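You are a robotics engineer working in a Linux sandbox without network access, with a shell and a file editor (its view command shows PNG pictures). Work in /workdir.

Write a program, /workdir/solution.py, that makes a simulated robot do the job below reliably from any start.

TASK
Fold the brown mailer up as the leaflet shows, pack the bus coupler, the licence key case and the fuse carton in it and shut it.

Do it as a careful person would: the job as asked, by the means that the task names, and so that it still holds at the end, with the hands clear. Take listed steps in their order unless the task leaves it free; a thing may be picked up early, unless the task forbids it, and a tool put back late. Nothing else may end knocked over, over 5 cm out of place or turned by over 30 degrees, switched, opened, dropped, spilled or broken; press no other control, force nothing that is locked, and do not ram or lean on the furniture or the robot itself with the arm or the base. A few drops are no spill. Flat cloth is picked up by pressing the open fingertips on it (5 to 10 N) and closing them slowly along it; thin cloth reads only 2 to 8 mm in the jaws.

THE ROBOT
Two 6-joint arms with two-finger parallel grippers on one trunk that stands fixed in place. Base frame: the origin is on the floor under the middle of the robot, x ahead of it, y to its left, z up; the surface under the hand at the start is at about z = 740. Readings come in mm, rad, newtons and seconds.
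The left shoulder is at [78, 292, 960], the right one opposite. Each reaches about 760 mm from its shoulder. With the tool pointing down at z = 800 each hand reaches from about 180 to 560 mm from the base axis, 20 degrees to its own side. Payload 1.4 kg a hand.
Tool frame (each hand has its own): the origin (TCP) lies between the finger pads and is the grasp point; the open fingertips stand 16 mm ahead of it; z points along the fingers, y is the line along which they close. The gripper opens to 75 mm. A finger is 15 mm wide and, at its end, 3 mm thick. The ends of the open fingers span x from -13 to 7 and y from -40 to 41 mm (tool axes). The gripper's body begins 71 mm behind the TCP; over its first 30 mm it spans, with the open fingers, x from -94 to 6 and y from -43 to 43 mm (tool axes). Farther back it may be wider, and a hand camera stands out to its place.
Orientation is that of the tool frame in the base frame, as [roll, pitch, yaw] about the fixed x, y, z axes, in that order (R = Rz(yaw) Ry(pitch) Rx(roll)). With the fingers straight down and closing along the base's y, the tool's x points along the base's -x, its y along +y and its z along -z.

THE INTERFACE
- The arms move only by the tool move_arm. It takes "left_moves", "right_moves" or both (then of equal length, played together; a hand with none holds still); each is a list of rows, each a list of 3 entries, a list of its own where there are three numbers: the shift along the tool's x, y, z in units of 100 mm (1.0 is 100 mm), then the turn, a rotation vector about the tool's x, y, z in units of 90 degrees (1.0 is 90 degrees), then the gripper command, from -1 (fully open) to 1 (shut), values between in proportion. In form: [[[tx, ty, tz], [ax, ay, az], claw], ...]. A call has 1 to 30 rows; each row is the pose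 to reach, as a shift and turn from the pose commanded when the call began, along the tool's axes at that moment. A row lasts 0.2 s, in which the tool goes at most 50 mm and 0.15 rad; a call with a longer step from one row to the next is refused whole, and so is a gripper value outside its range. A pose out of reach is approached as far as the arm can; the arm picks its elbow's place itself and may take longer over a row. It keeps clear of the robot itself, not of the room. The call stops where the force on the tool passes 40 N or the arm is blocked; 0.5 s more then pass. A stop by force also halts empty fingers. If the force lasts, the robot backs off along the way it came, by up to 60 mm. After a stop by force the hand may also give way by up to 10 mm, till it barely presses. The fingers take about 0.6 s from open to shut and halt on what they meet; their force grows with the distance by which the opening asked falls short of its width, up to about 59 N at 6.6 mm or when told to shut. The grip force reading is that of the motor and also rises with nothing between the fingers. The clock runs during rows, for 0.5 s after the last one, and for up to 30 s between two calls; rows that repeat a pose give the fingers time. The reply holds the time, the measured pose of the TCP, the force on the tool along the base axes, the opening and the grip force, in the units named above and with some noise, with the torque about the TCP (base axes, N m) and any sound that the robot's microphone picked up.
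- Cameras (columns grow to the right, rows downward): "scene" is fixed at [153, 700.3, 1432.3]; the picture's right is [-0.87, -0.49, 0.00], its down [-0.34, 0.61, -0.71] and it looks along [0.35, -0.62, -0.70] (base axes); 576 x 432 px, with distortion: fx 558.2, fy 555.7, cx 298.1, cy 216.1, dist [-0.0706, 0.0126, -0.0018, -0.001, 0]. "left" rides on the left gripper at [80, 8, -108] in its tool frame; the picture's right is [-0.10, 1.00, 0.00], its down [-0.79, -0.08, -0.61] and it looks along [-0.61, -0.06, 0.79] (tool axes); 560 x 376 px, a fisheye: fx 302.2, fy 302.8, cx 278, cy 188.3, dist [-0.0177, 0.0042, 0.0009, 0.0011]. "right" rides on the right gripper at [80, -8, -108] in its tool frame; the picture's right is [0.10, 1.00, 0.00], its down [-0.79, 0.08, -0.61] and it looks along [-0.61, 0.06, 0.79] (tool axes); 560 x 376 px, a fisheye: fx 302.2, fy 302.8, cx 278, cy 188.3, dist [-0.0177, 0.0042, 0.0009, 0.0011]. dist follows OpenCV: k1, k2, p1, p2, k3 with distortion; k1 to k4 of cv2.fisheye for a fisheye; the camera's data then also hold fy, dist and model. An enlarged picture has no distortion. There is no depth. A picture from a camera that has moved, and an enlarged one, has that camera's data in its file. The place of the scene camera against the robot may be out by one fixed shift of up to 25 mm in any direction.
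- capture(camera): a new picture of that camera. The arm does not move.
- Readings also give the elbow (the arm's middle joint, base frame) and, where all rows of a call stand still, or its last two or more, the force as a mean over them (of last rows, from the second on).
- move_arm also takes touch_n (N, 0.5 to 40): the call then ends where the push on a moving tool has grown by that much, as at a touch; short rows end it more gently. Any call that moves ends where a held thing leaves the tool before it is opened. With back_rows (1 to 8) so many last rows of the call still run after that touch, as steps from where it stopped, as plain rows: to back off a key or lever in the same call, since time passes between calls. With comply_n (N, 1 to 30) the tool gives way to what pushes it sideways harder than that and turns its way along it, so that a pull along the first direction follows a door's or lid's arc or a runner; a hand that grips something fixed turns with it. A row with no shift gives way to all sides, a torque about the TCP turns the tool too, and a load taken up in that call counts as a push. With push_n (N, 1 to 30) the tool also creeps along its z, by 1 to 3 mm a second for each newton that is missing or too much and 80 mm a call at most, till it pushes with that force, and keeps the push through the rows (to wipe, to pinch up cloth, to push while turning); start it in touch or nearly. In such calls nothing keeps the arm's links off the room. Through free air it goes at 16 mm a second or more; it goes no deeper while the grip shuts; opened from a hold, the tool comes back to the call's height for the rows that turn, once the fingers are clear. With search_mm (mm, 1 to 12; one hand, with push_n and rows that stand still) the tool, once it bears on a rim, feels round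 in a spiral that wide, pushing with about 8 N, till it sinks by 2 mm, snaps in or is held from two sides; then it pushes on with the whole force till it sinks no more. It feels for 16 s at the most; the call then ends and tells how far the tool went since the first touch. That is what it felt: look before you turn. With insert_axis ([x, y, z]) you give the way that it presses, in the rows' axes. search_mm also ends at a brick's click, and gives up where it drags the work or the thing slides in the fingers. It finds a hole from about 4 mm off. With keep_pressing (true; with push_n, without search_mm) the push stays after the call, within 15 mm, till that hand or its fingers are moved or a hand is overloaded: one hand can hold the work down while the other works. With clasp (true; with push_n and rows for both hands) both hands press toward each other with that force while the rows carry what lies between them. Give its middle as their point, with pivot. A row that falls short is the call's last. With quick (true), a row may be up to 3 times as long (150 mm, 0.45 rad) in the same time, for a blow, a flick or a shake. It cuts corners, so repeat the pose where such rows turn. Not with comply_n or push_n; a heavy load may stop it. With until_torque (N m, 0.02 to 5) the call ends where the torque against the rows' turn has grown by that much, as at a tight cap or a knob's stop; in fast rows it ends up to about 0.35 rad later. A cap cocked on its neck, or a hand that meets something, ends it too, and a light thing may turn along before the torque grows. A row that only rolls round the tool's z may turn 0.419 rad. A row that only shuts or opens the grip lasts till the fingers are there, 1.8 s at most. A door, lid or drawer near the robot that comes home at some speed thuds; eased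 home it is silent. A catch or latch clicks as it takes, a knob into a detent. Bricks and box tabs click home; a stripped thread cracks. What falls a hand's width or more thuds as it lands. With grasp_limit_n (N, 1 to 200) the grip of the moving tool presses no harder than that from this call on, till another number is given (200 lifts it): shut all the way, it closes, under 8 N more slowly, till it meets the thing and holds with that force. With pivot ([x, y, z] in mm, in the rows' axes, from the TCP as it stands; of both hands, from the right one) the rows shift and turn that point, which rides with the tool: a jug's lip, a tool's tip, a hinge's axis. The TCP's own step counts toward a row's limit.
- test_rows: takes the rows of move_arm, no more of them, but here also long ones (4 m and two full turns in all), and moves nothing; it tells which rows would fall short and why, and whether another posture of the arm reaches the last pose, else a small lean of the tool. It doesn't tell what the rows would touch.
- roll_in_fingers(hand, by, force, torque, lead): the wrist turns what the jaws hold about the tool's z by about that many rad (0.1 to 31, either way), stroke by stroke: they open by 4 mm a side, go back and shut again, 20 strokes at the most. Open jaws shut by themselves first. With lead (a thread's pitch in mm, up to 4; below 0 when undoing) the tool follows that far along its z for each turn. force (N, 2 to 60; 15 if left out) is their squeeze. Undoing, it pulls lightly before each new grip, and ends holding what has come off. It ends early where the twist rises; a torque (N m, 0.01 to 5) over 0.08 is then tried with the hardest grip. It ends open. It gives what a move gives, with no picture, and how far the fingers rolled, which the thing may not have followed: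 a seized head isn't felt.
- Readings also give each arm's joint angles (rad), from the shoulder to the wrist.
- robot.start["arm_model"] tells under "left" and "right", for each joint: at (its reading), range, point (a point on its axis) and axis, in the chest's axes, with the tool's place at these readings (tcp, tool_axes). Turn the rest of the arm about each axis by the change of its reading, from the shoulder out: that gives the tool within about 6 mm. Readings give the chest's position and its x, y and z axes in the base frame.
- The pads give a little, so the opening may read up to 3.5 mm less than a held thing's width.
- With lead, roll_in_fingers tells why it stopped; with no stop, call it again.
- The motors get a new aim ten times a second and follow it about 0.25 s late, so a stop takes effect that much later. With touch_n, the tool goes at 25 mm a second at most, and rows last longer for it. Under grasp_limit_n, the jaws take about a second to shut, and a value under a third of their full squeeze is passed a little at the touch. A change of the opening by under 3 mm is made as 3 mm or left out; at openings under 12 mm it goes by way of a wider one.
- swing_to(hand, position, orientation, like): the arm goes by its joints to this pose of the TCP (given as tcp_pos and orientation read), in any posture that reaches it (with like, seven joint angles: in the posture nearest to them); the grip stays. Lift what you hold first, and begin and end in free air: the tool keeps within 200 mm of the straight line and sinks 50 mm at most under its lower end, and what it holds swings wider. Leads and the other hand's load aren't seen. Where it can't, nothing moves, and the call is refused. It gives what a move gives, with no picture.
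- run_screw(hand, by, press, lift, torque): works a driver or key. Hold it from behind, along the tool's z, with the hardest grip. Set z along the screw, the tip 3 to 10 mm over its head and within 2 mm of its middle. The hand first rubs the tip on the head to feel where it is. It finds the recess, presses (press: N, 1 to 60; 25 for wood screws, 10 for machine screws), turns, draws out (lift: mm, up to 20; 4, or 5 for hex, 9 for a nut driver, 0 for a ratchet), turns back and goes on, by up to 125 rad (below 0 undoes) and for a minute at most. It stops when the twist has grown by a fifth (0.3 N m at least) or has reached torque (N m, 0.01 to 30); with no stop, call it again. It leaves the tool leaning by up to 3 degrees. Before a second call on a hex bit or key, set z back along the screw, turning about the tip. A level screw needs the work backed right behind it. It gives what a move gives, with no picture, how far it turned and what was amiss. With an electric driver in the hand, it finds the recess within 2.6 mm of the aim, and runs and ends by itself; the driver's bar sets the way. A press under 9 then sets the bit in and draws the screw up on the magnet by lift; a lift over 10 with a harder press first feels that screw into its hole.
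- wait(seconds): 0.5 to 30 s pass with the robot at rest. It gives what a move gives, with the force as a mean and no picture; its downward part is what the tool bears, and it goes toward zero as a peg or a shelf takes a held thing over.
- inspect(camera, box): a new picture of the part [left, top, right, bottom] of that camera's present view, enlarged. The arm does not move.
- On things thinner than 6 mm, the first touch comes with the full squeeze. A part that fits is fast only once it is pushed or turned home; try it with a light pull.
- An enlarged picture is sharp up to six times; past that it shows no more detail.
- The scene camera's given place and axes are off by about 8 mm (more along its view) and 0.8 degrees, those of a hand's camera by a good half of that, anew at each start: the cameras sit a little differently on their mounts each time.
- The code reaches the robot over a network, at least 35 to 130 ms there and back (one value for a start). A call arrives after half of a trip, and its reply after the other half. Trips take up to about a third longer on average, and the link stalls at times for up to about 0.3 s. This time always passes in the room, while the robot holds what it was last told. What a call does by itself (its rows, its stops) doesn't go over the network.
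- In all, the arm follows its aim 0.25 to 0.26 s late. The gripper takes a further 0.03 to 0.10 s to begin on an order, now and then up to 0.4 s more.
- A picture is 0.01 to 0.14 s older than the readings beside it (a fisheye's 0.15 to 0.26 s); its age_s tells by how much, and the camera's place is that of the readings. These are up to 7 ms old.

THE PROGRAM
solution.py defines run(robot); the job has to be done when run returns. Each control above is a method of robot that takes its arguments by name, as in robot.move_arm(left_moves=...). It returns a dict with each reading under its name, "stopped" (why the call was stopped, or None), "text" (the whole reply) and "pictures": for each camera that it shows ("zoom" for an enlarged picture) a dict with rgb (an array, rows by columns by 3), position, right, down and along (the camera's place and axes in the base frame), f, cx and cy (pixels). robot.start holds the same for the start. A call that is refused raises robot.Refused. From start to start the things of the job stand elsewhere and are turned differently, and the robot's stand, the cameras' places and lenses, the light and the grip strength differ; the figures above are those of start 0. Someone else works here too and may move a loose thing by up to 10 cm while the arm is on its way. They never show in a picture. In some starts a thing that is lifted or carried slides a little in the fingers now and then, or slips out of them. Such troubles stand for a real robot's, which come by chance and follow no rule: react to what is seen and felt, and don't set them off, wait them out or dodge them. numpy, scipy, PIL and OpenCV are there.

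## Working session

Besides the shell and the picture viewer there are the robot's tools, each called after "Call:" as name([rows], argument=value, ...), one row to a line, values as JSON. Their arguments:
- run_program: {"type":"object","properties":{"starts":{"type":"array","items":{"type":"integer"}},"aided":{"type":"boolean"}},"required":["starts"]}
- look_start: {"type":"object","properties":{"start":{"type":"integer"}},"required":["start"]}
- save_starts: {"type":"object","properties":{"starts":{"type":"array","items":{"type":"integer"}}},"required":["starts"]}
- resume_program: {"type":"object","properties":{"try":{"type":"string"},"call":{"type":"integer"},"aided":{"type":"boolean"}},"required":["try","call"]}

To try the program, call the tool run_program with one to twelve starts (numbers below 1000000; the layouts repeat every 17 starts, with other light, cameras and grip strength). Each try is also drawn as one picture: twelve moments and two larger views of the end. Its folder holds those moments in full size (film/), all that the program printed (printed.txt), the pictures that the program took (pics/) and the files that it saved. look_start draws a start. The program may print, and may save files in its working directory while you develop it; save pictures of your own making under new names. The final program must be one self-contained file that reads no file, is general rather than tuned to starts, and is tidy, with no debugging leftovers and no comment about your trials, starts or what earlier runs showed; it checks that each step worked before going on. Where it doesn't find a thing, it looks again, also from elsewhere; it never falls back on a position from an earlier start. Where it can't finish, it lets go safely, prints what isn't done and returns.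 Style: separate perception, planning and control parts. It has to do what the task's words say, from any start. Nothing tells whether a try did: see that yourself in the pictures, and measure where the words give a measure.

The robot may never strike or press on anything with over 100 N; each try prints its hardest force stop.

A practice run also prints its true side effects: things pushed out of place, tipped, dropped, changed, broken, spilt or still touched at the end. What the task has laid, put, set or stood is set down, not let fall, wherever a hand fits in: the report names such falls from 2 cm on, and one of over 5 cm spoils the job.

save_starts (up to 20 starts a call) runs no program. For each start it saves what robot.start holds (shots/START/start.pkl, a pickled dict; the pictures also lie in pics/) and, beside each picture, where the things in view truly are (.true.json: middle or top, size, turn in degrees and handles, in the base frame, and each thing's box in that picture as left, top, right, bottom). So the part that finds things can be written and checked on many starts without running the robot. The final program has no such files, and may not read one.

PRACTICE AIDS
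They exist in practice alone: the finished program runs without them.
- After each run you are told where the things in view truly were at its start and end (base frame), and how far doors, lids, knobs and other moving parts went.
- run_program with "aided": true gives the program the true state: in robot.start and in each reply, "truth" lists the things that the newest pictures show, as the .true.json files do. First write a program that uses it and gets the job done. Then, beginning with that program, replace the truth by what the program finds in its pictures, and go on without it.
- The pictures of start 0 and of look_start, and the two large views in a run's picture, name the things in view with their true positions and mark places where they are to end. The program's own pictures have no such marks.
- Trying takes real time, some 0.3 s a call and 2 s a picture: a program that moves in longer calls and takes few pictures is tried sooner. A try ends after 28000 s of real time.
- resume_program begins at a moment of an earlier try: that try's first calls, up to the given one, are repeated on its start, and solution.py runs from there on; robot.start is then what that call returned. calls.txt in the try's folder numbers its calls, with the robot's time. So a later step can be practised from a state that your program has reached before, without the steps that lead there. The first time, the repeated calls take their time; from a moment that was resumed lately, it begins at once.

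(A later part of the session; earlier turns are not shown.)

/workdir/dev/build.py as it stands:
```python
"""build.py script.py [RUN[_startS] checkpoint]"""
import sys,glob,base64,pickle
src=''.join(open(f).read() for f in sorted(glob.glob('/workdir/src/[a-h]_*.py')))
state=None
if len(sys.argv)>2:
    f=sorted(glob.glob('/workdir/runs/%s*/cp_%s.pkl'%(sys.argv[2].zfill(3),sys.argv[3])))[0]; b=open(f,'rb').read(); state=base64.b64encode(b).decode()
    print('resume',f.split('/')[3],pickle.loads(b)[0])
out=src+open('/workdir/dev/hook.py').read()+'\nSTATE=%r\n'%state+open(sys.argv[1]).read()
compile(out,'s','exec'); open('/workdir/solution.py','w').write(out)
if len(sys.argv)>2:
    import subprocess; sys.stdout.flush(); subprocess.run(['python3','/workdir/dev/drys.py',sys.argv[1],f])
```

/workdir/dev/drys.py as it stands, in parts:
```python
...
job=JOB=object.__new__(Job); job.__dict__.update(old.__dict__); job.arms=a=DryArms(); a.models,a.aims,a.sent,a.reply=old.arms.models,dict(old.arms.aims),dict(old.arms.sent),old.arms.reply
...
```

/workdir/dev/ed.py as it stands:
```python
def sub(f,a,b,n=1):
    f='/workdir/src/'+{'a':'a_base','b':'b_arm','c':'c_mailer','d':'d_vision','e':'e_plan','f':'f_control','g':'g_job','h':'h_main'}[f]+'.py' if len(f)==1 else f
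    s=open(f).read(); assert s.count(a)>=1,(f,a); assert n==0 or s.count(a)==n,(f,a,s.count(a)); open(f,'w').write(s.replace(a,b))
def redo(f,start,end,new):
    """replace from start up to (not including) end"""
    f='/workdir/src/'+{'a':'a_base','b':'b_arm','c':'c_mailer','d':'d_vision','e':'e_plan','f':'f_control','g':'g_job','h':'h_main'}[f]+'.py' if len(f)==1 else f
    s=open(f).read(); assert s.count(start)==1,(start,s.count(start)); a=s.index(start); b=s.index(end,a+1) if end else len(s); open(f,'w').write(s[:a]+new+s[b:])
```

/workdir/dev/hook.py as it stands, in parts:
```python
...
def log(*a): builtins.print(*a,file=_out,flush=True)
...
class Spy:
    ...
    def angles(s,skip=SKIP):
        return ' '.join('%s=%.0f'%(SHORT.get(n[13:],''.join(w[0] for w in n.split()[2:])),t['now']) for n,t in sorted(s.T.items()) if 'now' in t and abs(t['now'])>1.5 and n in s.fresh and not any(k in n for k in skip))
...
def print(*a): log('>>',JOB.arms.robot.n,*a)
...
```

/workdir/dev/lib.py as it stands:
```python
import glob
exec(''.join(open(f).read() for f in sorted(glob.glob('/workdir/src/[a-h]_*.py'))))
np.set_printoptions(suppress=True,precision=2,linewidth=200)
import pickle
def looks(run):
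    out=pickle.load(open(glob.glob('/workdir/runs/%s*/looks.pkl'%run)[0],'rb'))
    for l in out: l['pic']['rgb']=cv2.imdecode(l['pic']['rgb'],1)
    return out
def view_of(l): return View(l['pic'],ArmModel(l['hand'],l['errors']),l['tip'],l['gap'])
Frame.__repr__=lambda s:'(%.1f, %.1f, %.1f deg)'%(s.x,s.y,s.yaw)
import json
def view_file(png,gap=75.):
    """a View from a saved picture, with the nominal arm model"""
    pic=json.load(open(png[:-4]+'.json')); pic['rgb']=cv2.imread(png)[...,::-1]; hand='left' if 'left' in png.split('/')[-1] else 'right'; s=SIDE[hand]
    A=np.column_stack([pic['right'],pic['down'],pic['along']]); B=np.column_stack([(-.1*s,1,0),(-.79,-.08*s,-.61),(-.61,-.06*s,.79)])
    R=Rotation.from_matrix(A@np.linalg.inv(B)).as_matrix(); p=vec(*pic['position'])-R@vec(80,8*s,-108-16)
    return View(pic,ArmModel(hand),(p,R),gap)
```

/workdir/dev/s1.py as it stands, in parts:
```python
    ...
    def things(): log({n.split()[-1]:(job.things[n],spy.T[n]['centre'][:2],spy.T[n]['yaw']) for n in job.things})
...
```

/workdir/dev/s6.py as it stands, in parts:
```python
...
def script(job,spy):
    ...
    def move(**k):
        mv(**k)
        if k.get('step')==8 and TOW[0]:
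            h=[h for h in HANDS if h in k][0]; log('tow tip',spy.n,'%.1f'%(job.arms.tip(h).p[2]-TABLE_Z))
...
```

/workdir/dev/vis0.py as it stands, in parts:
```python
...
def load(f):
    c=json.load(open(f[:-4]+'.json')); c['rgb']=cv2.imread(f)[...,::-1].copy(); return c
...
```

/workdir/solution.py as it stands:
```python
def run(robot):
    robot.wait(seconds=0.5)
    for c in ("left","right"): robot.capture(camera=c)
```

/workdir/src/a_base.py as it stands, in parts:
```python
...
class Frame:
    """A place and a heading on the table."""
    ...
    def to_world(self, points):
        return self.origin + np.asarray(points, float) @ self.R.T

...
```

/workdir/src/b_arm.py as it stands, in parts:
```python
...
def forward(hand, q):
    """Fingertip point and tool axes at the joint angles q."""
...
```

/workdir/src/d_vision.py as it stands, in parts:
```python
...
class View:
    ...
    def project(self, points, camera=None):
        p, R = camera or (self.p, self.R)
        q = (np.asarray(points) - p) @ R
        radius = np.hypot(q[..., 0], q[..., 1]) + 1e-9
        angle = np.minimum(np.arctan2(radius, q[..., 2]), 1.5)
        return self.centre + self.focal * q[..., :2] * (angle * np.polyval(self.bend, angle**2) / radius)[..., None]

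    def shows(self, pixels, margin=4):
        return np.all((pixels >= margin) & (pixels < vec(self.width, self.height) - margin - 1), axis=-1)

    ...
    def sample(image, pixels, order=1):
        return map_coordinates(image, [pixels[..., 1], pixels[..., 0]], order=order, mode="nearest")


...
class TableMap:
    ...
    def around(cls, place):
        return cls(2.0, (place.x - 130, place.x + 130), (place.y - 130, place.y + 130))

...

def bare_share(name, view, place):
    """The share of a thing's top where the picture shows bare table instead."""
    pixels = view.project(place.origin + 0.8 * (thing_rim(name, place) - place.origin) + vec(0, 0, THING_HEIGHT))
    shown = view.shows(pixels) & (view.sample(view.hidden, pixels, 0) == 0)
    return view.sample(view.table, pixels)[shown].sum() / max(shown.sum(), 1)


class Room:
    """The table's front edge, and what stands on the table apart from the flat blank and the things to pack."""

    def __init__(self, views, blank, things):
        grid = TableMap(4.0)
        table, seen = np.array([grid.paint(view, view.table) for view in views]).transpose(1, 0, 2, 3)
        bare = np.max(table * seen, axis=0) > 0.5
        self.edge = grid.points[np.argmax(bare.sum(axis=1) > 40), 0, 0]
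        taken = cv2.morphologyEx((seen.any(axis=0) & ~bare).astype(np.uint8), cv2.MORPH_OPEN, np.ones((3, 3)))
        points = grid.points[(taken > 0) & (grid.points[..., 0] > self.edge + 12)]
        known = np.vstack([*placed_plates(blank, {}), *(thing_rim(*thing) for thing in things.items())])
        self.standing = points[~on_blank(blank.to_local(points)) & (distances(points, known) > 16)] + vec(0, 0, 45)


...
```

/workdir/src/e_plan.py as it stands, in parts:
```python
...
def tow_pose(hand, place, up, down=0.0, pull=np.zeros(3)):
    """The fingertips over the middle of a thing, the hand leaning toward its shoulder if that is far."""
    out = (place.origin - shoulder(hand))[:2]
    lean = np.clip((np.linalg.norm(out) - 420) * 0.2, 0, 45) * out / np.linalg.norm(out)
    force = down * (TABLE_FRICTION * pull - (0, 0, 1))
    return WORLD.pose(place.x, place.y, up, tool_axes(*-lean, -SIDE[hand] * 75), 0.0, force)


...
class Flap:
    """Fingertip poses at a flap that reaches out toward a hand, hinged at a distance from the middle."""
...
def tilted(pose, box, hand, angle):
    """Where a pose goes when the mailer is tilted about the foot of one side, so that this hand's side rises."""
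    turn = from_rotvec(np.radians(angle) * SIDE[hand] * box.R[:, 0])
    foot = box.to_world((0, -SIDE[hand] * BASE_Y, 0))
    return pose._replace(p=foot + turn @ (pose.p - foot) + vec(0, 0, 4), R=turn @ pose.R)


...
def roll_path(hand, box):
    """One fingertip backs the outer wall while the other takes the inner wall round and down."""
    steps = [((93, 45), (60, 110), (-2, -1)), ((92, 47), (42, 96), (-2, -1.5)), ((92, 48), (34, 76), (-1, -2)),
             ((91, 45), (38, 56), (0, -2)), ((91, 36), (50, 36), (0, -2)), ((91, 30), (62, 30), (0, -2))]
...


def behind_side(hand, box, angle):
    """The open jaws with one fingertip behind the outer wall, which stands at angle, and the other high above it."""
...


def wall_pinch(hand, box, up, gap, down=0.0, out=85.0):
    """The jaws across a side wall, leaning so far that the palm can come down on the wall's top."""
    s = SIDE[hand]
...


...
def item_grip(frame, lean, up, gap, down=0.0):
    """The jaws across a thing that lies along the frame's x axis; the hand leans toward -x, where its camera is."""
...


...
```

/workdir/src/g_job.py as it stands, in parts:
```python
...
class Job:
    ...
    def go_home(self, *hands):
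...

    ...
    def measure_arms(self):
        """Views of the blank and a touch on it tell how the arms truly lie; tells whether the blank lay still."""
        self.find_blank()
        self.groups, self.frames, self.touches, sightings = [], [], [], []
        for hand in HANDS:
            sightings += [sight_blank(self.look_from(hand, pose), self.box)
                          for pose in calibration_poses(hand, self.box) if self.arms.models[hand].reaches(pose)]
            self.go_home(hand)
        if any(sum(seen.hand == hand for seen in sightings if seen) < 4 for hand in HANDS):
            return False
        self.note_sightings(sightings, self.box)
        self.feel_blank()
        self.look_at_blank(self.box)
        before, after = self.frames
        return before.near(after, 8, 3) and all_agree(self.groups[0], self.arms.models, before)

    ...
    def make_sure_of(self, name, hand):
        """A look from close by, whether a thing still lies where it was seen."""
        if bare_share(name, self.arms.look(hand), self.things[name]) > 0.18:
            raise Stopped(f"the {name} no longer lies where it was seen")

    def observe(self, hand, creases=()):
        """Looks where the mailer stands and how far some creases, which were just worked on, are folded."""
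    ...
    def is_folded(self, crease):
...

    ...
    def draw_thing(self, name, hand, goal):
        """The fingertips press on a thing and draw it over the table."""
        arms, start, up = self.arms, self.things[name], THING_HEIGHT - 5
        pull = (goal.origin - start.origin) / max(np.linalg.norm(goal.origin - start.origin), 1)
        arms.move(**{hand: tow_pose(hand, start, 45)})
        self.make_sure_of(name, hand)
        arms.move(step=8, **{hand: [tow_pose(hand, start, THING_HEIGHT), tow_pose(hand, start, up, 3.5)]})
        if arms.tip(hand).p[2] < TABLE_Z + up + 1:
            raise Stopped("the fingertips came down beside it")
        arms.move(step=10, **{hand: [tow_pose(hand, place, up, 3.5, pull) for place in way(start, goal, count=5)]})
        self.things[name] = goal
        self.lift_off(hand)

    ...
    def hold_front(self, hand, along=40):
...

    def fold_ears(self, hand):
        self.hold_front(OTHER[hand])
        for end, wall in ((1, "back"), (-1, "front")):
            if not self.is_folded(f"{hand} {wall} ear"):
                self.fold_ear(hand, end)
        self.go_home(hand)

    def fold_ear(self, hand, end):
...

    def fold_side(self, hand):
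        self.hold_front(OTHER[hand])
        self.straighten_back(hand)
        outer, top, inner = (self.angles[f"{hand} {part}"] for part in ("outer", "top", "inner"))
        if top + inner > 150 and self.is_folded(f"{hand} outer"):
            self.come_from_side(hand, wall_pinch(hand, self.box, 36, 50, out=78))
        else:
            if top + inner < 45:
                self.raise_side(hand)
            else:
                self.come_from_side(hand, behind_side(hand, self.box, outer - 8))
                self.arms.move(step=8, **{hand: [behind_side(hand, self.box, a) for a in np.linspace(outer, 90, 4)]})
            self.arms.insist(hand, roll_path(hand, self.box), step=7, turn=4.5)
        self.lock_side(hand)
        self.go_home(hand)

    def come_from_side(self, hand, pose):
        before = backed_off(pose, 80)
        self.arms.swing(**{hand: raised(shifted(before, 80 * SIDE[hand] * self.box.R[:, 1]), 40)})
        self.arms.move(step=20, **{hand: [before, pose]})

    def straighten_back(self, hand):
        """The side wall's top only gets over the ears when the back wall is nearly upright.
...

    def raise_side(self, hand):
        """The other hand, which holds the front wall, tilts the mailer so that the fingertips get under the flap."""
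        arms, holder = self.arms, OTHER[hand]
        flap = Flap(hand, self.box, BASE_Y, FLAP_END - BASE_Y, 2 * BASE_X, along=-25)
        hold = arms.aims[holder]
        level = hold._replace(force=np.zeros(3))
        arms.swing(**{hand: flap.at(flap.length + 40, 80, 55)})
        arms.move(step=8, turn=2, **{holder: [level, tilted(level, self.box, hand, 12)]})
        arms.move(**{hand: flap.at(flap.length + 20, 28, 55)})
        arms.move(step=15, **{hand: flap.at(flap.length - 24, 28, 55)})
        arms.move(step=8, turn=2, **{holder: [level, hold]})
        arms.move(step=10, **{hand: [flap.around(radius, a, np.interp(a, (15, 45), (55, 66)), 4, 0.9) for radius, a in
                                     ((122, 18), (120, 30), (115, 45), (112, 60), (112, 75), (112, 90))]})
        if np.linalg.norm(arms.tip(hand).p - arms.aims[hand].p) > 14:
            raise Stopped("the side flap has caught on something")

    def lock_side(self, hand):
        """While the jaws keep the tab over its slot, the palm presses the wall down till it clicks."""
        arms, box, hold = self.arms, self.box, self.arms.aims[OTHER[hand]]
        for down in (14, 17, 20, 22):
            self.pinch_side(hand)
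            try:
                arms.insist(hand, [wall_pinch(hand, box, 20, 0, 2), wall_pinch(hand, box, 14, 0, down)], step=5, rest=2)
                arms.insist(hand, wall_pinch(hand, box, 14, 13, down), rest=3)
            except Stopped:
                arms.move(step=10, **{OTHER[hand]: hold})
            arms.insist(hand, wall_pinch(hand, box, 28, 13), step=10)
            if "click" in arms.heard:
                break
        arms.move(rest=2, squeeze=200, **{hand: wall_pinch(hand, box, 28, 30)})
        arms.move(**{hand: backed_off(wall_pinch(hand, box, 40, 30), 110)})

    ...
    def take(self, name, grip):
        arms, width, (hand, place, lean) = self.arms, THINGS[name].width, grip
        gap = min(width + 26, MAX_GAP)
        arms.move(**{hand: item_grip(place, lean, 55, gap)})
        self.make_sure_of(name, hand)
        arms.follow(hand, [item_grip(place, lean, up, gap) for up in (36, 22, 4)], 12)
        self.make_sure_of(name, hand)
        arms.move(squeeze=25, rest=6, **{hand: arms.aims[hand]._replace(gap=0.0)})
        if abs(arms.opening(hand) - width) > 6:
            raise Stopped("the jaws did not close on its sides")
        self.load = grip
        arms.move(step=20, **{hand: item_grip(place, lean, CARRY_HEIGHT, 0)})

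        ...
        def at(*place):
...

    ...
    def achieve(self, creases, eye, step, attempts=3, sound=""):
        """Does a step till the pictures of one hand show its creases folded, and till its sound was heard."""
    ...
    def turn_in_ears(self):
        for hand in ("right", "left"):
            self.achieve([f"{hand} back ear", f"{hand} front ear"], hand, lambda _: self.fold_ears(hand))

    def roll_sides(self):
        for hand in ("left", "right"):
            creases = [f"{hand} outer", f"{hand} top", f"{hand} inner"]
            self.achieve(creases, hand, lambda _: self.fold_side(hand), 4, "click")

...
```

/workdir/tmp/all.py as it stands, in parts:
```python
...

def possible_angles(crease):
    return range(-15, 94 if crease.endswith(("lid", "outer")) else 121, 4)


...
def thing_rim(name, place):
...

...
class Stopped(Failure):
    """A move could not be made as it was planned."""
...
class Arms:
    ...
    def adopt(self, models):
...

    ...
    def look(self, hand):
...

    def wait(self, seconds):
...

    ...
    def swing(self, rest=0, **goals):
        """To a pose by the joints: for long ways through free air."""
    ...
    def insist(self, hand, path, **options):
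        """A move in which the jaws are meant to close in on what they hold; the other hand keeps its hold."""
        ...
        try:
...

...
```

Call:
resume_program(try="092_start123", call=272, aided=true)

```text
start 123: the program ran to its end; ended at 621 s after 3 calls; force stops 0; side effects: parcel box front is still touched; parcel box right inner is still touched; picture: runs/094_start123/film.png
truly, at the start (base frame, mm): brown mailer middle [416.0, 20.0, 741.0], turned -101.0 degrees; bus coupler middle [386.0, -275.0, 748.0], turned 7.0 degrees; brown mailer inside top [420.0, 19.0, 743.0], turned -101.0 degrees; licence key case middle [608.0, -228.0, 748.0], turned -155.0 degrees; fuse carton middle [596.0, 397.0, 748.0], turned 22.0 degrees; earplugs middle [352.0, -510.0, 762.0], turned -90.0 degrees; brown mailer left front ear middle [353.0, 142.0, 741.0], turned to -0.0 degrees (shut 90.0, open 0.0); brown mailer front wall middle [331.0, 36.0, 741.0], turned to 0.0 degrees (shut 90.0, open 0.0); brown mailer left outer wall middle [440.0, 141.0, 741.0], turned to -0.0 degrees (shut 90.0, open 0.0); brown mailer left wall top middle [447.0, 179.0, 741.0], turned to -0.0 degrees (shut 90.0, open 0.0); brown mailer left inner wall middle [454.0, 217.0, 741.0], turned to -0.0 degrees (shut 90.0, open 0.0); brown mailer right front ear middle [311.0, -70.0, 741.0], turned to -0.0 degrees (shut 90.0, open 0.0); brown mailer left back ear middle [521.0, 109.0, 741.0], turned to 0.0 degrees (shut 90.0, open 0.0); brown mailer back wall middle [502.0, 3.0, 741.0], turned to -0.0 degrees (shut 90.0, open 0.0); folded blue t-shirt middle [545.0, -462.0, 771.0], turned -89.0 degrees; brown mailer right outer wall middle [392.0, -102.0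, 741.0], turned to -0.0 degrees (shut 90.0, open 0.0)
truly, at the end (base frame, mm): brown mailer middle [404.0, 2.0, 742.0], turned -90.0 degrees; bus coupler middle [372.0, -320.0, 748.0], turned 8.0 degrees; brown mailer inside top [408.0, 2.0, 743.0], turned -90.0 degrees; licence key case middle [608.0, -228.0, 748.0], turned -155.0 degrees; fuse carton middle [596.0, 397.0, 748.0], turned 22.0 degrees; brown mailer right inner wall middle [405.0, -90.0, 853.0], turned to 5.3 degrees (shut 90.0, open 0.0); brown mailer left front ear middle [373.0, 87.0, 776.0], turned to 89.4 degrees (shut 90.0, open 0.0); brown mailer right wall top middle [405.0, -93.0, 816.0], turned to 6.0 degrees (shut 90.0, open 0.0); brown mailer front wall middle [351.0, 2.0, 777.0], turned to 87.9 degrees (shut 90.0, open 0.0); brown mailer left wall top middle [403.0, 88.0, 813.0], turned to 90.3 degrees (shut 90.0, open 0.0); brown mailer left inner wall middle [403.0, 84.0, 778.0], turned to 89.1 degrees (shut 90.0, open 0.0); brown mailer left outer wall middle [403.0, 91.0, 777.0], turned to 89.6 degrees (shut 90.0, open 0.0); brown mailer right front ear middle [375.0, -83.0, 776.0], turned to 88.8 degrees (shut 90.0, open 0.0); brown mailer right outer wall middle [405.0, -90.0, 777.0], turned to 84.1 degrees (shut 90.0, open 0.0); brown mailer right lid wing middle [469.0, -100.0, 861.0], turned to -0.6 degrees (shut 90.0, open 0.0); brown mailer left back ear middle [436.0, 88.0, 778.0], turned to 89.4 degrees (shut 90.0, open 0.0)
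truly, parts that move: brown mailer left front ear turns from 90 (shut) to 0 (open) degrees: -0 at the start, -10.5 to 151.6 on the way, 89.4 at the end; brown mailer front wall turns from 90 (shut) to 0 (open) degrees: 0 at the start, 0 to 140.2 on the way, 87.9 at the end; brown mailer left outer wall turns from 90 (shut) to 0 (open) degrees: -0 at the start, -0.1 to 90.3 on the way, 89.6 at the end; brown mailer left wall top turns from 90 (shut) to 0 (open) degrees: -0 at the start, -0 to 92.3 on the way, 90.3 at the end; brown mailer left inner wall turns from 90 (shut) to 0 (open) degrees: -0 at the start, -0.1 to 111.6 on the way, 89.1 at the end; brown mailer right front ear turns from 90 (shut) to 0 (open) degrees: -0 at the start, -10.5 to 150.9 on the way, 88.8 at the end; brown mailer left back ear turns from 90 (shut) to 0 (open) degrees: 0 at the start, -24.6 to 148.9 on the way, 89.4 at the end; brown mailer back wall turns from 90 (shut) to 0 (open) degrees: -0 at the start, -0 to 145.5 on the way, 84.1 at the end
```

```bash
cd /workdir && ls runs/093_start125/pics runs/094_start123/pics | tail -30; python3 - <<'E'
import cv2,glob,numpy as np
rows=[]
for r in ('093_start125','094_start123'):
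    rows.append(np.hstack([cv2.imread(sorted(glob.glob(f'runs/{r}/pics/*_{c}.png'))[-1]) for c in ('left','right')]))
cv2.imwrite('tmp/a.png',np.vstack(rows))
E
```

```text
runs/093_start125/pics:
329_left.json
329_left.png
330_right.json
330_right.png

runs/094_start123/pics:
318_left.json
318_left.png
319_right.json
319_right.png
```

View /workdir/tmp/a.png

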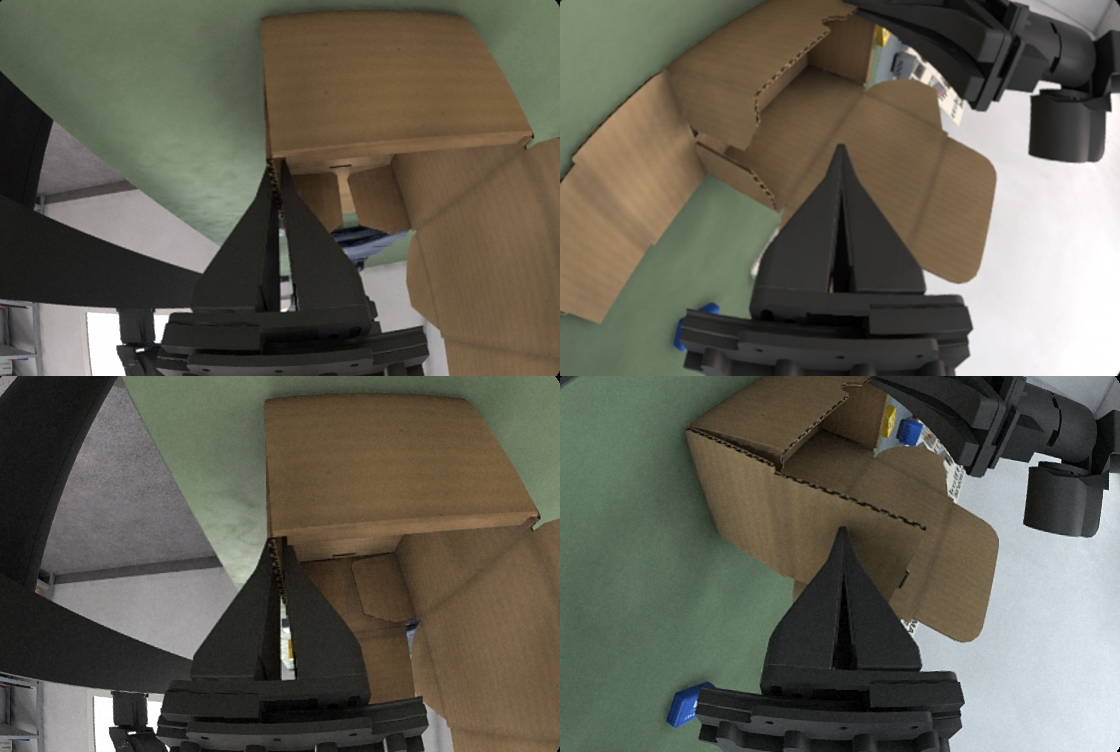

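```bash
cd /workdir && cat dev/ed.py; grep -n "def thing_rim" -A8 src/*.py; grep -n "def placed_plates" -B12 -A8 src/c_mailer.py; grep -n "^SCOOPS\|^LID_LIFT\|^LIFTING_CORNER" -B3 -A2 src/e_plan.py; cat dev/drys.py
```

```text
def sub(f,a,b,n=1):
    f='/workdir/src/'+{'a':'a_base','b':'b_arm','c':'c_mailer','d':'d_vision','e':'e_plan','f':'f_control','g':'g_job','h':'h_main'}[f]+'.py' if len(f)==1 else f
    s=open(f).read(); assert s.count(a)>=1,(f,a); assert n==0 or s.count(a)==n,(f,a,s.count(a)); open(f,'w').write(s.replace(a,b))
def redo(f,start,end,new):
    """replace from start up to (not including) end"""
    f='/workdir/src/'+{'a':'a_base','b':'b_arm','c':'c_mailer','d':'d_vision','e':'e_plan','f':'f_control','g':'g_job','h':'h_main'}[f]+'.py' if len(f)==1 else f
    s=open(f).read(); assert s.count(start)==1,(start,s.count(start)); a=s.index(start); b=s.index(end,a+1) if end else len(s); open(f,'w').write(s[:a]+new+s[b:])
src/c_mailer.py:160:def thing_rim(name, place):
src/c_mailer.py-161-    x, y = THINGS[name].length / 2, THINGS[name].width / 2
src/c_mailer.py-162-    return place.to_world([(a * x, b * y, 0) for a in np.linspace(-1, 1, 9) for b in np.linspace(-1, 1, 5)])
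130-
131-def plate(outline):
132-    """Points round both faces of a panel, and the direction of the rim at each (none at the corners)."""
133-    points, normals = rim_points(outline, 7)
134-    points, along = np.vstack([points, outline]), np.vstack([normals[:, ::-1] * (1, -1), np.zeros_like(outline)])
135-    return (np.vstack([np.column_stack([points, np.full(len(points), z)]) for z in (0, CARD)]),
136-            np.tile(np.column_stack([along, np.zeros(len(along))]), (2, 1)))
137-
138-
139-PLATES = {name: plate(panel.outline) for name, panel in PANELS.items()}
140-
141-
142:def placed_plates(box, angles, step=0.0):
143-    """The plates' points in the base frame, moved along their rims by step."""
144-    return [box.to_world((PLATES[name][0] + step * PLATES[name][1]) @ R.T + t) for name, (R, t) in fold(angles).items()]
145-
146-
147-def free_rim(name):
148-    """The indices of those of all plates' points that lie on a panel, away from its hinge."""
149-    first = sum(len(PLATES[other][0]) for other in list(PANELS)[:list(PANELS).index(name)])
150-    offsets, (along_x, along_y) = PLATES[name][0][:, :2] - PANELS[name].hinge, PANELS[name].axis
5-
6-TABLE_FRICTION = 0.55
7-DRAG_RADIUS = 105.0
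8:LIFTING_CORNER = (3, 10, -10)
9-CARRY_HEIGHT = 105.0
10-# Radius, angle and lean: sliding outward on the lid while it rises makes the back wall's crease give, not the lid's.
11:LID_LIFT = [(198, 15, 76), (202, 24, 76), (208, 33, 74), (214, 42, 70), (170, 45, 70), (135, 48, 70), (90, 52, 70)]
12:SCOOPS = [(0, 3.2), (0, 3.8), (-20, 2.8), (20, 3.4)]
13-
14-
"""dry run of a dev script from a checkpoint: drys.py script [cpfile]"""
import sys,traceback,base64
exec(open('/workdir/dev/dry.py').read())
_h=open('/workdir/dev/hook.py').read(); exec(_h[_h.index('def pack('):_h.index('def run(')])
TAG=[''];SKIP=[];VERBOSE=[0];ZOOM=[0];HZ=[0]
def log(*a): pass
def checkpoint(n): pass
def set_gauge(): pass
n,j,G,T=pickle.load(open(sys.argv[2],'rb')); old=unpack(j); GAUGE=[G]
class S:
    T=T; n=0
    def frame(s): t=T['brown mailer']; return Frame(t['centre'][0],t['centre'][1],t['yaw']+90)
    def __getattr__(s,k): return lambda *a,**kk: None
def true_box(): return job.box if job.box is not old.box else Frame(S().frame().x+G[0],S().frame().y+G[1],S().frame().yaw+G[2])
job=JOB=object.__new__(Job); job.__dict__.update(old.__dict__); job.arms=a=DryArms(); a.models,a.aims,a.sent,a.reply=old.arms.models,dict(old.arms.aims),dict(old.arms.sent),old.arms.reply
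a.heard='click'; a.look=lambda h: None
exec(compile(open(sys.argv[1]).read(),sys.argv[1],'exec'))
try: script(job,S())
except Exception: print('dry:',traceback.format_exc().strip().split('\n')[-1])
print('dry %.0fs'%(a.rows*.2+a.calls*.6),{k:(float(v[0]),v[1]) for k,v in a.low.items()})
```

```bash
cd /workdir/dev && cat > /workdir/tmp/e.py <<'E'
exec(open('/workdir/dev/ed.py').read())
redo('d','def bare_share(','class Room:','''def bare_share(view, points):
    """The share of some points at which the picture shows bare table."""
    pixels = view.project(points)
    shown = view.shows(pixels) & (view.sample(view.hidden, pixels, 0) == 0)
    return view.sample(view.table, pixels)[shown].sum() / max(shown.sum(), 1)


''')
sub('c','''    return place.to_world([(a * x, b * y, 0) for a in np.linspace(-1, 1, 9) for b in np.linspace(-1, 1, 5)])
''','''    return place.to_world([(a * x, b * y, 0) for a in np.linspace(-1, 1, 9) for b in np.linspace(-1, 1, 5)])


def thing_top(name, place):
    return place.origin + 0.8 * (thing_rim(name, place) - place.origin) + vec(0, 0, THING_HEIGHT)


def flat_side(hand, box):
    """Points on a side flap while it lies on the table."""
    return box.to_world([(x, SIDE[hand] * (BASE_Y + y), CARD) for x in range(-35, 36, 10) for y in range(40, 121, 10)])
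''')
sub('g','bare_share(name, self.arms.look(hand), self.things[name]) > 0.18','bare_share(self.arms.look(hand), thing_top(name, self.things[name])) > 0.2')
sub('g','arms.move(**{hand: tow_pose(hand, start, 45)})','arms.move(rest=3, **{hand: tow_pose(hand, start, 45)})')
sub('g','arms.move(**{hand: item_grip(place, lean, 55, gap)})','arms.move(rest=3, **{hand: item_grip(place, lean, 55, gap)})')
sub('g','if arms.tip(hand).p[2] < TABLE_Z + up + 1:','if arms.tip(hand).p[2] < TABLE_Z + up - 0.5:')
sub('e','''SCOOPS = [''','''SIDE_LIFT = [(122, 18, 56), (120, 30, 60), (115, 45, 66), (112, 60, 66), (112, 75, 66), (112, 90, 66)]
BENT_SIDE_LIFT = [(58, 26, 66), (56, 45, 66), (56, 65, 66), (58, 84, 66), (85, 87, 66), (112, 90, 66)]
SCOOPS = [''')
redo('g','    def raise_side(self, hand):','    def lock_side(','''    def raise_side(self, hand, bent):
        """The other hand, which holds the front wall, tilts the mailer so that the fingertips get under the flap.

        A flap that is bent already would only bend further, so then they go on under the outer wall itself.
        """
        arms, holder = self.arms, OTHER[hand]
        flap = Flap(hand, self.box, BASE_Y, FLAP_END - BASE_Y, 2 * BASE_X, along=-25)
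        (reach, *slant), lift = ((56, 22, 66), BENT_SIDE_LIFT) if bent else ((123, 28, 55), SIDE_LIFT)
        hold = arms.aims[holder]
        level = hold._replace(force=np.zeros(3))
        arms.swing(**{hand: flap.at(flap.length + 40, 80, 55)})
        arms.move(step=8, turn=2, **{holder: [level, tilted(level, self.box, hand, 12)]})
        arms.move(**{hand: flap.at(flap.length + 20, *slant)})
        arms.move(step=15, **{hand: flap.at(reach, *slant)})
        arms.move(step=8, turn=2, **{holder: [level, hold]})
        arms.move(step=10, **{hand: [flap.around(*point, 4, 100 / point[0]) for point in lift]})
        if np.linalg.norm(arms.tip(hand).p - arms.aims[hand].p) > 14:
            raise Stopped("the side flap has caught on something")
        if bare_share(arms.look(hand), flat_side(hand, self.box)) < 0.5:
            raise Stopped("the side flap still lies on the table")

''')
sub('g','''    def fold_side(self, hand):
        self.hold_front(OTHER[hand])
''','''    def fold_side(self, hand, attempt):
        if attempt and self.angles[f"{hand} outer"] < 25:
            self.observe(hand, ears_of(hand))
            self.fold_ears(hand, 80)
        self.hold_front(OTHER[hand])
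''')
sub('g','self.raise_side(hand)\n','self.raise_side(hand, top + inner > 18)\n')
sub('g','''            if top + inner < 45:''','''            if top + inner < 45 or outer < 25:''')
sub('g','''    def fold_ears(self, hand):
        self.hold_front(OTHER[hand])
        for end, wall in ((1, "back"), (-1, "front")):
            if not self.is_folded(f"{hand} {wall} ear"):
''','''    def fold_ears(self, hand, least=RESTS["ear"].least):
        self.hold_front(OTHER[hand])
        for end, ear in zip((1, -1), ears_of(hand)):
            if self.angles[ear] < least:
''')
sub('g','''[f"{hand} back ear", f"{hand} front ear"], hand, lambda''','''ears_of(hand), hand, lambda''')
sub('g','lambda _: self.fold_side(hand), 4, "click")','lambda attempt: self.fold_side(hand, attempt), 5, "click")')
sub('c','''def possible_angles(''','''def ears_of(hand):
    return [f"{hand} back ear", f"{hand} front ear"]


def possible_angles(''')
E
python3 /workdir/tmp/e.py && grep -n "SIDE = \|^SIDE" ../src/*.py; grep -n "def fold_ear(" -A12 ../src/g_job.py | head -5; python3 - <<'E'
import pickle
L=dict(pickle.load(open('/workdir/runs/092_start125/log.pkl','rb')))
for n in (296,297,298,322,323,324): print(n, n in L and 'cmd' in L[n])
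E
sed -n '320,326p' ../runs/092_start125/calls.txt | cut -c1-100
```

```text
../src/a_base.py:17:SIDE = {"left": 1, "right": -1}
../src/e_plan.py:12:SIDE_LIFT = [(122, 18, 56), (120, 30, 60), (115, 45, 66), (112, 60, 66), (112, 75, 66), (112, 90, 66)]
396:    def fold_ear(self, hand, end):
397-        arms, ear = self.arms, Ear(hand, self.box, end, 75 if end > 0 else 88)
398-        start = shifted(ear.behind(0), (24 if end > 0 else -16) * self.box.R[:, 0])
399-        outside = shifted(start, 50 * SIDE[hand] * self.box.R[:, 1])
400-        arms.swing(**{hand: raised(outside, 70)})
296 True
297 False
298 True
322 True
323 False
324 True
320 729.5 s move_arm
321 729.6 s capture
322 731.4 s move_arm
323 731.5 s capture
324 734.1 s move_arm
325 740.0 s move_arm
326 742.1 s move_arm
```

```bash
cd /workdir/dev && cat > /workdir/tmp/mk7.py <<'E'
import pickle,sys
n=int(sys.argv[1]); L=dict(pickle.load(open('/workdir/runs/092_start125/log.pkl','rb')))
cmd={h:list(map(float,q)) for h,q in L[n]['cmd'].items()}
open('/workdir/dev/s7.py','w').write('''def script(job,spy):
    a=job.arms; a.reply=spy.start; a.sent={h:forward(h,np.array(q)) for h,q in %r.items()}; a.adopt(a.models); job.holder=None; spy.n=%d
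    a.aims={h:a.aims[h]._replace(gap=75.) for h in HANDS}
    G=globals(); bs=G['bare_share']
    def bare(view,p):
        v=bs(view,p); log('bare',spy.n,'%%.2f'%%v); return v
    G['bare_share']=bare
    job.angles.update({'left outer':90,'left top':90,'left inner':90,'back':86,'right top':%d,'right outer':4})
    job.box=Frame(390,-18,0)
    cr=['right outer','right top','right inner']; job.observe('right')
    job.achieve(cr,'right',lambda k:job.fold_side('right',k+1),3,'click'); log('done')
'''%(cmd,n,int(sys.argv[2])))
E
python3 /workdir/tmp/mk7.py 324 29 && python3 build.py s7.py 092_start125 turn_in_ears
```

```text
resume 092_start125 234
dry: AttributeError: 'NoneType' object has no attribute 'evidence'
dry 10s {}
```

Call:
resume_program(try="092_start125", call=324, aided=true)

```text
start 125: the program ran to its end; ended at 1056 s after 138 calls; force stops 1, the hardest at 40 N; side effects: none; picture: runs/095_start125/film.png
truly, at the start (base frame, mm): brown mailer middle [346.0, 41.0, 741.0], turned -66.0 degrees; bus coupler middle [350.0, -237.0, 748.0], turned -165.0 degrees; brown mailer inside top [350.0, 43.0, 743.0], turned -66.0 degrees; licence key case middle [571.0, -109.0, 748.0], turned 35.0 degrees; fuse carton middle [446.0, 303.0, 748.0], turned 32.0 degrees; brown mailer left outer wall middle [295.0, 154.0, 741.0], turned to -0.0 degrees (shut 90.0, open 0.0); brown mailer right front ear middle [312.0, -92.0, 741.0], turned to -0.0 degrees (shut 90.0, open 0.0); brown mailer left wall top middle [279.0, 190.0, 741.0], turned to -0.0 degrees (shut 90.0, open 0.0); brown mailer left front ear middle [224.0, 104.0, 741.0], turned to -0.0 degrees (shut 90.0, open 0.0); brown mailer left inner wall middle [264.0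, 224.0, 741.0], turned to -0.0 degrees (shut 90.0, open 0.0); brown mailer left back ear middle [380.0, 174.0, 741.0], turned to 0.0 degrees (shut 90.0, open 0.0); brown mailer right outer wall middle [397.0, -72.0, 741.0], turned to -0.0 degrees (shut 90.0, open 0.0); brown mailer right wall top middle [413.0, -107.0, 741.0], turned to -0.0 degrees (shut 90.0, open 0.0); brown mailer right inner wall middle [428.0, -142.0, 741.0], turned to -0.0 degrees (shut 90.0, open 0.0); brown mailer front wall middle [267.0, 6.0, 741.0], turned to 0.0 degrees (shut 90.0, open 0.0); brown mailer back wall middle [425.0, 77.0, 741.0], turned to -0.0 degrees (shut 90.0, open 0.0)
truly, at the end (base frame, mm): brown mailer middle [368.0, 12.0, 741.0], turned -87.0 degrees; bus coupler middle [288.0, -264.0, 748.0], turned -135.0 degrees; brown mailer inside top [372.0, 12.0, 743.0], turned -87.0 degrees; licence key case middle [609.0, -217.0, 748.0], turned 34.0 degrees; fuse carton middle [518.0, 361.0, 748.0], turned 31.0 degrees; earplugs middle [252.0, -510.0, 762.0], turned -90.0 degrees; brown mailer right inner wall middle [377.0, -139.0, 799.0], turned to 1.4 degrees (shut 90.0, open 0.0); brown mailer left lid wing middle [424.0, 118.0, 861.0], turned to 0.9 degrees (shut 90.0, open 0.0); brown mailer left wall top middle [363.0, 97.0, 813.0], turned to 85.2 degrees (shut 90.0, open 0.0); brown mailer right wall top middle [377.0, -145.0, 761.0], turned to 84.4 degrees (shut 90.0, open 0.0); folded blue t-shirt middle [444.0, -464.0, 771.0], turned -91.0 degrees; brown mailer right lid wing middle [437.0, -87.0, 861.0], turned to -1.1 degrees (shut 90.0, open 0.0); brown mailer left front ear middle [331.0, 95.0, 777.0], turned to 89.4 degrees (shut 90.0, open 0.0); brown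 mailer left outer wall middle [362.0, 100.0, 777.0], turned to 89.6 degrees (shut 90.0, open 0.0); folded blue t-shirt middle [450.0, -460.0, 750.0], turned -93.0 degrees; brown mailer right front ear middle [341.0, -75.0, 777.0], turned to 89.6 degrees (shut 90.0, open 0.0)
truly, parts that move: brown mailer left outer wall turns from 90 (shut) to 0 (open) degrees: -0 at the start, -0 to 89.6 on the way, 89.6 at the end; brown mailer right front ear turns from 90 (shut) to 0 (open) degrees: -0 at the start, -0 to 90.1 on the way, 89.6 at the end; brown mailer left wall top turns from 90 (shut) to 0 (open) degrees: -0 at the start, -0 to 92.7 on the way, 85.2 at the end; brown mailer left front ear turns from 90 (shut) to 0 (open) degrees: -0 at the start, -0 to 89.5 on the way, 89.4 at the end; brown mailer left inner wall turns from 90 (shut) to 0 (open) degrees: -0 at the start, -0 to 94.2 on the way, 94.2 at the end; brown mailer left back ear turns from 90 (shut) to 0 (open) degrees: 0 at the start, 0 to 89.8 on the way, 89.4 at the end; brown mailer right outer wall turns from 90 (shut) to 0 (open) degrees: -0 at the start, -0.1 to 74.6 on the way, 13.3 at the end; brown mailer right wall top turns from 90 (shut) to 0 (open) degrees: -0 at the start, -0 to 143.4 on the way, 84.4 at the end
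```

```bash
cd /workdir/dev && cut -c1-200 ../runs/095_start125/out.txt; python3 lg.py 095_start125 338 372 F,B,rwt,row,riw,rfe,rbe 2>&1 | cut -c1-160
```

```text
obs 331 r 387,-20,-1 e-2,-3,-0 B86/84 F88/87 L-2/-0
obs 338 r 386,-20,-1 e-2,-3,-0 B85/84 F88/87 L-3/-0 rbe69/68 rfe81/82
obs 350 r 392,-7,-1 e-1,-2,-0 B86/84 F89/88 L-3/-0
bare 364 1.00
>> 365 Letting go while folding the right outer: stopped in row 30 (right hand): the force on the tool passed its limit at 40 N (the readings are from after the stop); the commanded pose is now the me
let_go 365 stopped in row 30 (right hand): the force on the tool passed its limit at 40 N (the readin
obs 378 r 407,15,-2 e-2,-4,-0 B85/82 F87/86 L-5/-1 ro23/22 rt107/85 ri100/2
obs 385 r 407,16,-2 e-1,-3,-0 B84/82 F86/86 L-3/-1 rbe2/85 rfe93/90
obs 397 r 393,3,-0 e-1,-4,-0 B84/83 F89/88 L-3/-0
bare 411 1.00
>> 414 Letting go while folding the right outer: the side wall is not in the jaws
let_go 414 the side wall is not in the jaws
obs 427 r 387,5,2 e-1,-2,-1 B86/84 F87/86 L-4/0 ro16/15 rt97/84 ri-13/2
obs 434 r 387,5,2 e-2,-2,-1 B85/84 F87/86 L-3/0 rbe85/85 rfe89/89
bare 446 0.90
>> 449 Letting go while folding the right outer: the side wall is not in the jaws
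let_go 449 the side wall is not in the jaws
obs 462 r 380,8,3 e-2,-2,0 B86/84 F86/85 L-2/0 ro14/13 rt96/84 ri-11/1
FAIL 462 <run_path>.Failure: the right outer and the right inner would not fold [('run', 2119), ('script', 2157), ('achieve', 1968)]
338  | rbe=68 rfe=82 riw=-1 row=4 rwt=29 | [0 0] 0 
339  l[-74 138 159] F[0 0 0] g60 | B=84 F=87 rfe=82 | [0 0] 0 
340  l[-69 36 47] F[0 0 -1] g60 | B=84 F=87 rbe=68 rfe=82 | [0 0] 0 
341  l[-56 35 47] F[0 0 0] g3 | B=84 F=87 rbe=68 rfe=82 | [-2 -1] 0 
342  l[-48 50 47] F[0 1 -2] g3 | B=84 F=88 rbe=68 rfe=82 | [ 3 12] 0 tilt 1
343  l[-50 53 45] F[ 0 1 -15] g3 | B=84 F=88 rbe=68 rfe=82 | [ 4 13] 0 
344  l[-50 53 45] F[-1 1 -14] g3 r[ 18 -214 188] F[0 0 0] g75 | B=84 F=88 rfe=82 | [ 4 13] 0 
346  l[-50 53 45] F[-1 1 -14] g3 r[-11 -122 213] F[0 0 1] g75 | B=84 F=88 rfe=82 | [ 4 13] 0 
348  l[-50 53 45] F[-1 1 -14] g3 r[-49 -183 199] F[0 0 1] g75 | B=84 F=88 rbe=68 rfe=82 | [ 4 13] 0 
350  l[-50 53 45] F[-1 1 -14] g3 | B=84 F=88 rbe=68 rfe=82 | [ 4 13] 0 
351  l[-49 53 45] F[-1 1 -14] g3 r[ 92 -168 83] F[1 2 -1] g0 | B=84 F=88 rbe=68 riw=-1 rwt=29 | [ 4 14] 0 
352  l[-49 59 45] F[ 0 0 -16] g3 r[103 -130 28] F[6 11 -9] g0 | F=88 rbe=68 riw=4 row=-0 rwt=46 | [ 5 22] 2 
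353  l[-60 68 46] F[ 1 -1 -19] g3 r[76 -62 51] F[4 12 -7] g0 | B=84 F=91 rbe=68 riw=6 row=0 | [-9 27] -3 tilt 2
355  l[-61 67 46] F[ 1 -1 -19] g3 r[70 -97 45] F[-4 0 -3] g0 | F=91 rbe=68 riw=5 row=-0 rwt=77 | [-11  25] -4 
356  l[-67 63 45] F[ 1 -1 -19] g4 r[ 20 -150 56] F[-6 -3 3] g0 | F=91 rbe=68 riw=-2 row=17 rwt=38 | [-24  14] -11 tilt 2
357  l[-61 61 45] F[ 1 0 -18] g3 | B=84 F=91 rbe=68 rfe=82 | [-11  19] -2 tilt 1
358  l[-60 61 45] F[ 1 0 -18] g3 r[-21 -262 80] F[0 0 0] g0 | B=84 F=91 rfe=82 riw=-1 | [-11  19] -2 
359  l[-52 68 55] F[0 0 1] g3 r[-21 -262 80] F[0 0 0] g0 | B=84 F=91 rfe=82 riw=-1 | [ 0 23] 1 tilt 12
360  l[-51 68 55] F[0 0 1] g3 r[-15 -242 33] F[1 3 -3] g0 | B=84 F=91 rfe=82 riw=-1 rwt=47 | [ 0 23] 1 tilt 12
361  l[-51 68 55] F[0 0 1] g3 r[-20 -134 22] F[1 2 -1] g0 | F=91 rbe=68 rfe=82 riw=-1 row=6 rwt=47 | [ 1 23] 1 tilt 12
362  l[-48 61 45] F[ 0 0 -16] g3 r[-20 -135 21] F[1 2 -1] g0 | F=91 rbe=68 rfe=82 riw=-1 row=20 rwt=47 | [ 6 22] 1 tilt 2
363  l[-47 62 45] F[ 0 0 -16] g3 r[-21 -82 112] F[0 2 -1] g0 | F=89 rfe=88 riw=1 row=53 rwt=64 | [ 8 25] 2 tilt 1
365  l[-36 60 46] F[0 0 0] g3 r[ 6 -70 32] F[0 0 0] g29 | F=86 rbe=89 rfe=90 riw=8 row=5 rwt=143 | [22 28] 4  stopped
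366  l[-39 61 46] F[0 0 0] g22 r[ 6 -70 32] F[0 0 0] g29 | F=86 rbe=89 rfe=90 riw=8 row=5 rwt=143 | [22 28] 4 
367  l[-45 94 165] F[0 -1 1] g22 r[ 6 -70 32] F[0 0 0] g29 | B=82 F=86 rbe=89 rfe=90 riw=8 row=5 rwt=143 | [22 28] 4 
368  r[ 6 -70 32] F[0 0 0] g29 | B=82 F=86 rbe=89 rfe=90 riw=8 row=5 rwt=143 | [22 28] 4 
369  r[ 6 -69 33] F[0 0 0] g49 | B=82 F=86 rbe=85 rfe=90 riw=6 row=6 rwt=140 | [22 28] 4 
370  r[-34 -68 147] F[0 -1 2] g49 | B=82 F=86 rbe=85 rfe=90 riw=2 row=22 rwt=85 | [19 36] -1 
371  | riw=2 row=22 rwt=85 | [19 36] -1 
372  r[ 15 -219 188] F[0 0 0] g75 | B=82 F=86 rbe=85 rfe=90 riw=2 row=22 rwt=85 | [19 36] -1 
```

```bash
cd /workdir/dev && cat > /workdir/tmp/e.py <<'E'
exec(open('/workdir/dev/ed.py').read())
redo('e','SIDE_LIFT = [(122','SCOOPS = [','''SIDE_LIFT = [(122, 18, 56), (120, 30, 60), (115, 45, 66), (112, 60, 66), (112, 75, 66), (112, 90, 66)]
''')
redo('g','    def raise_side(self, hand, bent):','    def lock_side(','''    def reach_under_side(self, hand, *beyond):
        """The other hand, which holds the front wall, tilts the mailer so that the fingertips get under the flap."""
        arms, holder = self.arms, OTHER[hand]
        flap = Flap(hand, self.box, BASE_Y, FLAP_END - BASE_Y, 2 * BASE_X, along=-25)
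        hold = arms.aims[holder]
        level = hold._replace(force=np.zeros(3))
        arms.swing(**{hand: flap.at(flap.length + 40, 80, 55)})
        arms.move(step=8, turn=2, **{holder: [level, tilted(level, self.box, hand, 12)]})
        arms.move(**{hand: flap.at(flap.length + 20, 28, 55)})
        arms.move(step=15, **{hand: [flap.at(*place) for place in ((flap.length - 24, 28, 55), *beyond)]})
        arms.move(step=8, turn=2, **{holder: [level, hold]})
        return flap

    def check_side_is_up(self, hand):
        if np.linalg.norm(self.arms.tip(hand).p - self.arms.aims[hand].p) > 14:
            raise Stopped("the side flap has caught on something")
        if bare_share(self.arms.look(hand), flat_side(hand, self.box)) < 0.5:
            raise Stopped("the side flap still lies on the table")

    def raise_side(self, hand):
        flap = self.reach_under_side(hand)
        self.arms.move(step=10, **{hand: [flap.around(*point, 4, 0.9) for point in SIDE_LIFT]})
        self.check_side_is_up(hand)

    def crease_side(self, hand):
        """Lifting a bent flap by its end would only bend it further, so the fingertips push the outer wall itself."""
        flap = self.reach_under_side(hand, (56, 24, 62))
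        path = [flap.around(56, angle, 62, 4, angle / 25) for angle in (26, 45, 60, 75, 90)]
        self.arms.move(step=8, **{hand: path})
        self.arms.wait(6)
        self.arms.move(step=8, **{hand: path[-2::-1]})
        self.arms.move(**{hand: [flap.at(flap.length - 24, 28, 55), flap.at(flap.length + 40, 60, 55)]})

''')
redo('g','    def fold_side(self, hand, attempt):','    def come_from_side(','''    def fold_side(self, hand):
        self.hold_front(OTHER[hand])
        self.straighten_back(hand)
        outer, top, inner = (self.angles[f"{hand} {part}"] for part in ("outer", "top", "inner"))
        if top + inner > 150 and self.is_folded(f"{hand} outer"):
            self.come_from_side(hand, wall_pinch(hand, self.box, 36, 50, out=78))
        else:
            if top + inner < (18 if outer < 28 else 45):
                self.raise_side(hand)
            else:
                if outer < 28:
                    self.crease_side(hand)
                path = [behind_side(hand, self.box, angle) for angle in np.linspace(max(outer - 8, 28), 90, 5)]
                self.come_from_side(hand, path[0])
                self.arms.move(step=8, **{hand: path[1:]})
            self.arms.insist(hand, roll_path(hand, self.box), step=7, turn=4.5)
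        self.lock_side(hand)
        self.go_home(hand)

''')
redo('g','    def check_side_is_up(','    def crease_side(','''    def raise_side(self, hand):
        arms, flap = self.arms, self.reach_under_side(hand)
        arms.move(step=10, **{hand: [flap.around(*point, 4, 0.9) for point in SIDE_LIFT]})
        if np.linalg.norm(arms.tip(hand).p - arms.aims[hand].p) > 14:
            raise Stopped("the side flap has caught on something")
        if bare_share(arms.look(hand), flat_side(hand, self.box)) < 0.5:
            raise Stopped("the side flap still lies on the table")

''')
redo('g','    def fold_ears(self, hand, least','        self.go_home(hand)','''    def fold_ears(self, hand):
        self.hold_front(OTHER[hand])
        for end, ear in zip((1, -1), ears_of(hand)):
            if not self.is_folded(ear):
                self.fold_ear(hand, end)
''')
sub('g','lambda attempt: self.fold_side(hand, attempt), 5','lambda _: self.fold_side(hand), 5')
E
python3 /workdir/tmp/e.py && sed -i "s/job.fold_side('right',k+1)/job.fold_side('right')/" /workdir/tmp/mk7.py && python3 /workdir/tmp/mk7.py 324 29 && python3 build.py s7.py 092_start125 turn_in_ears
```

```text
resume 092_start125 234
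dry: AttributeError: 'NoneType' object has no attribute 'evidence'
dry 10s {}
```

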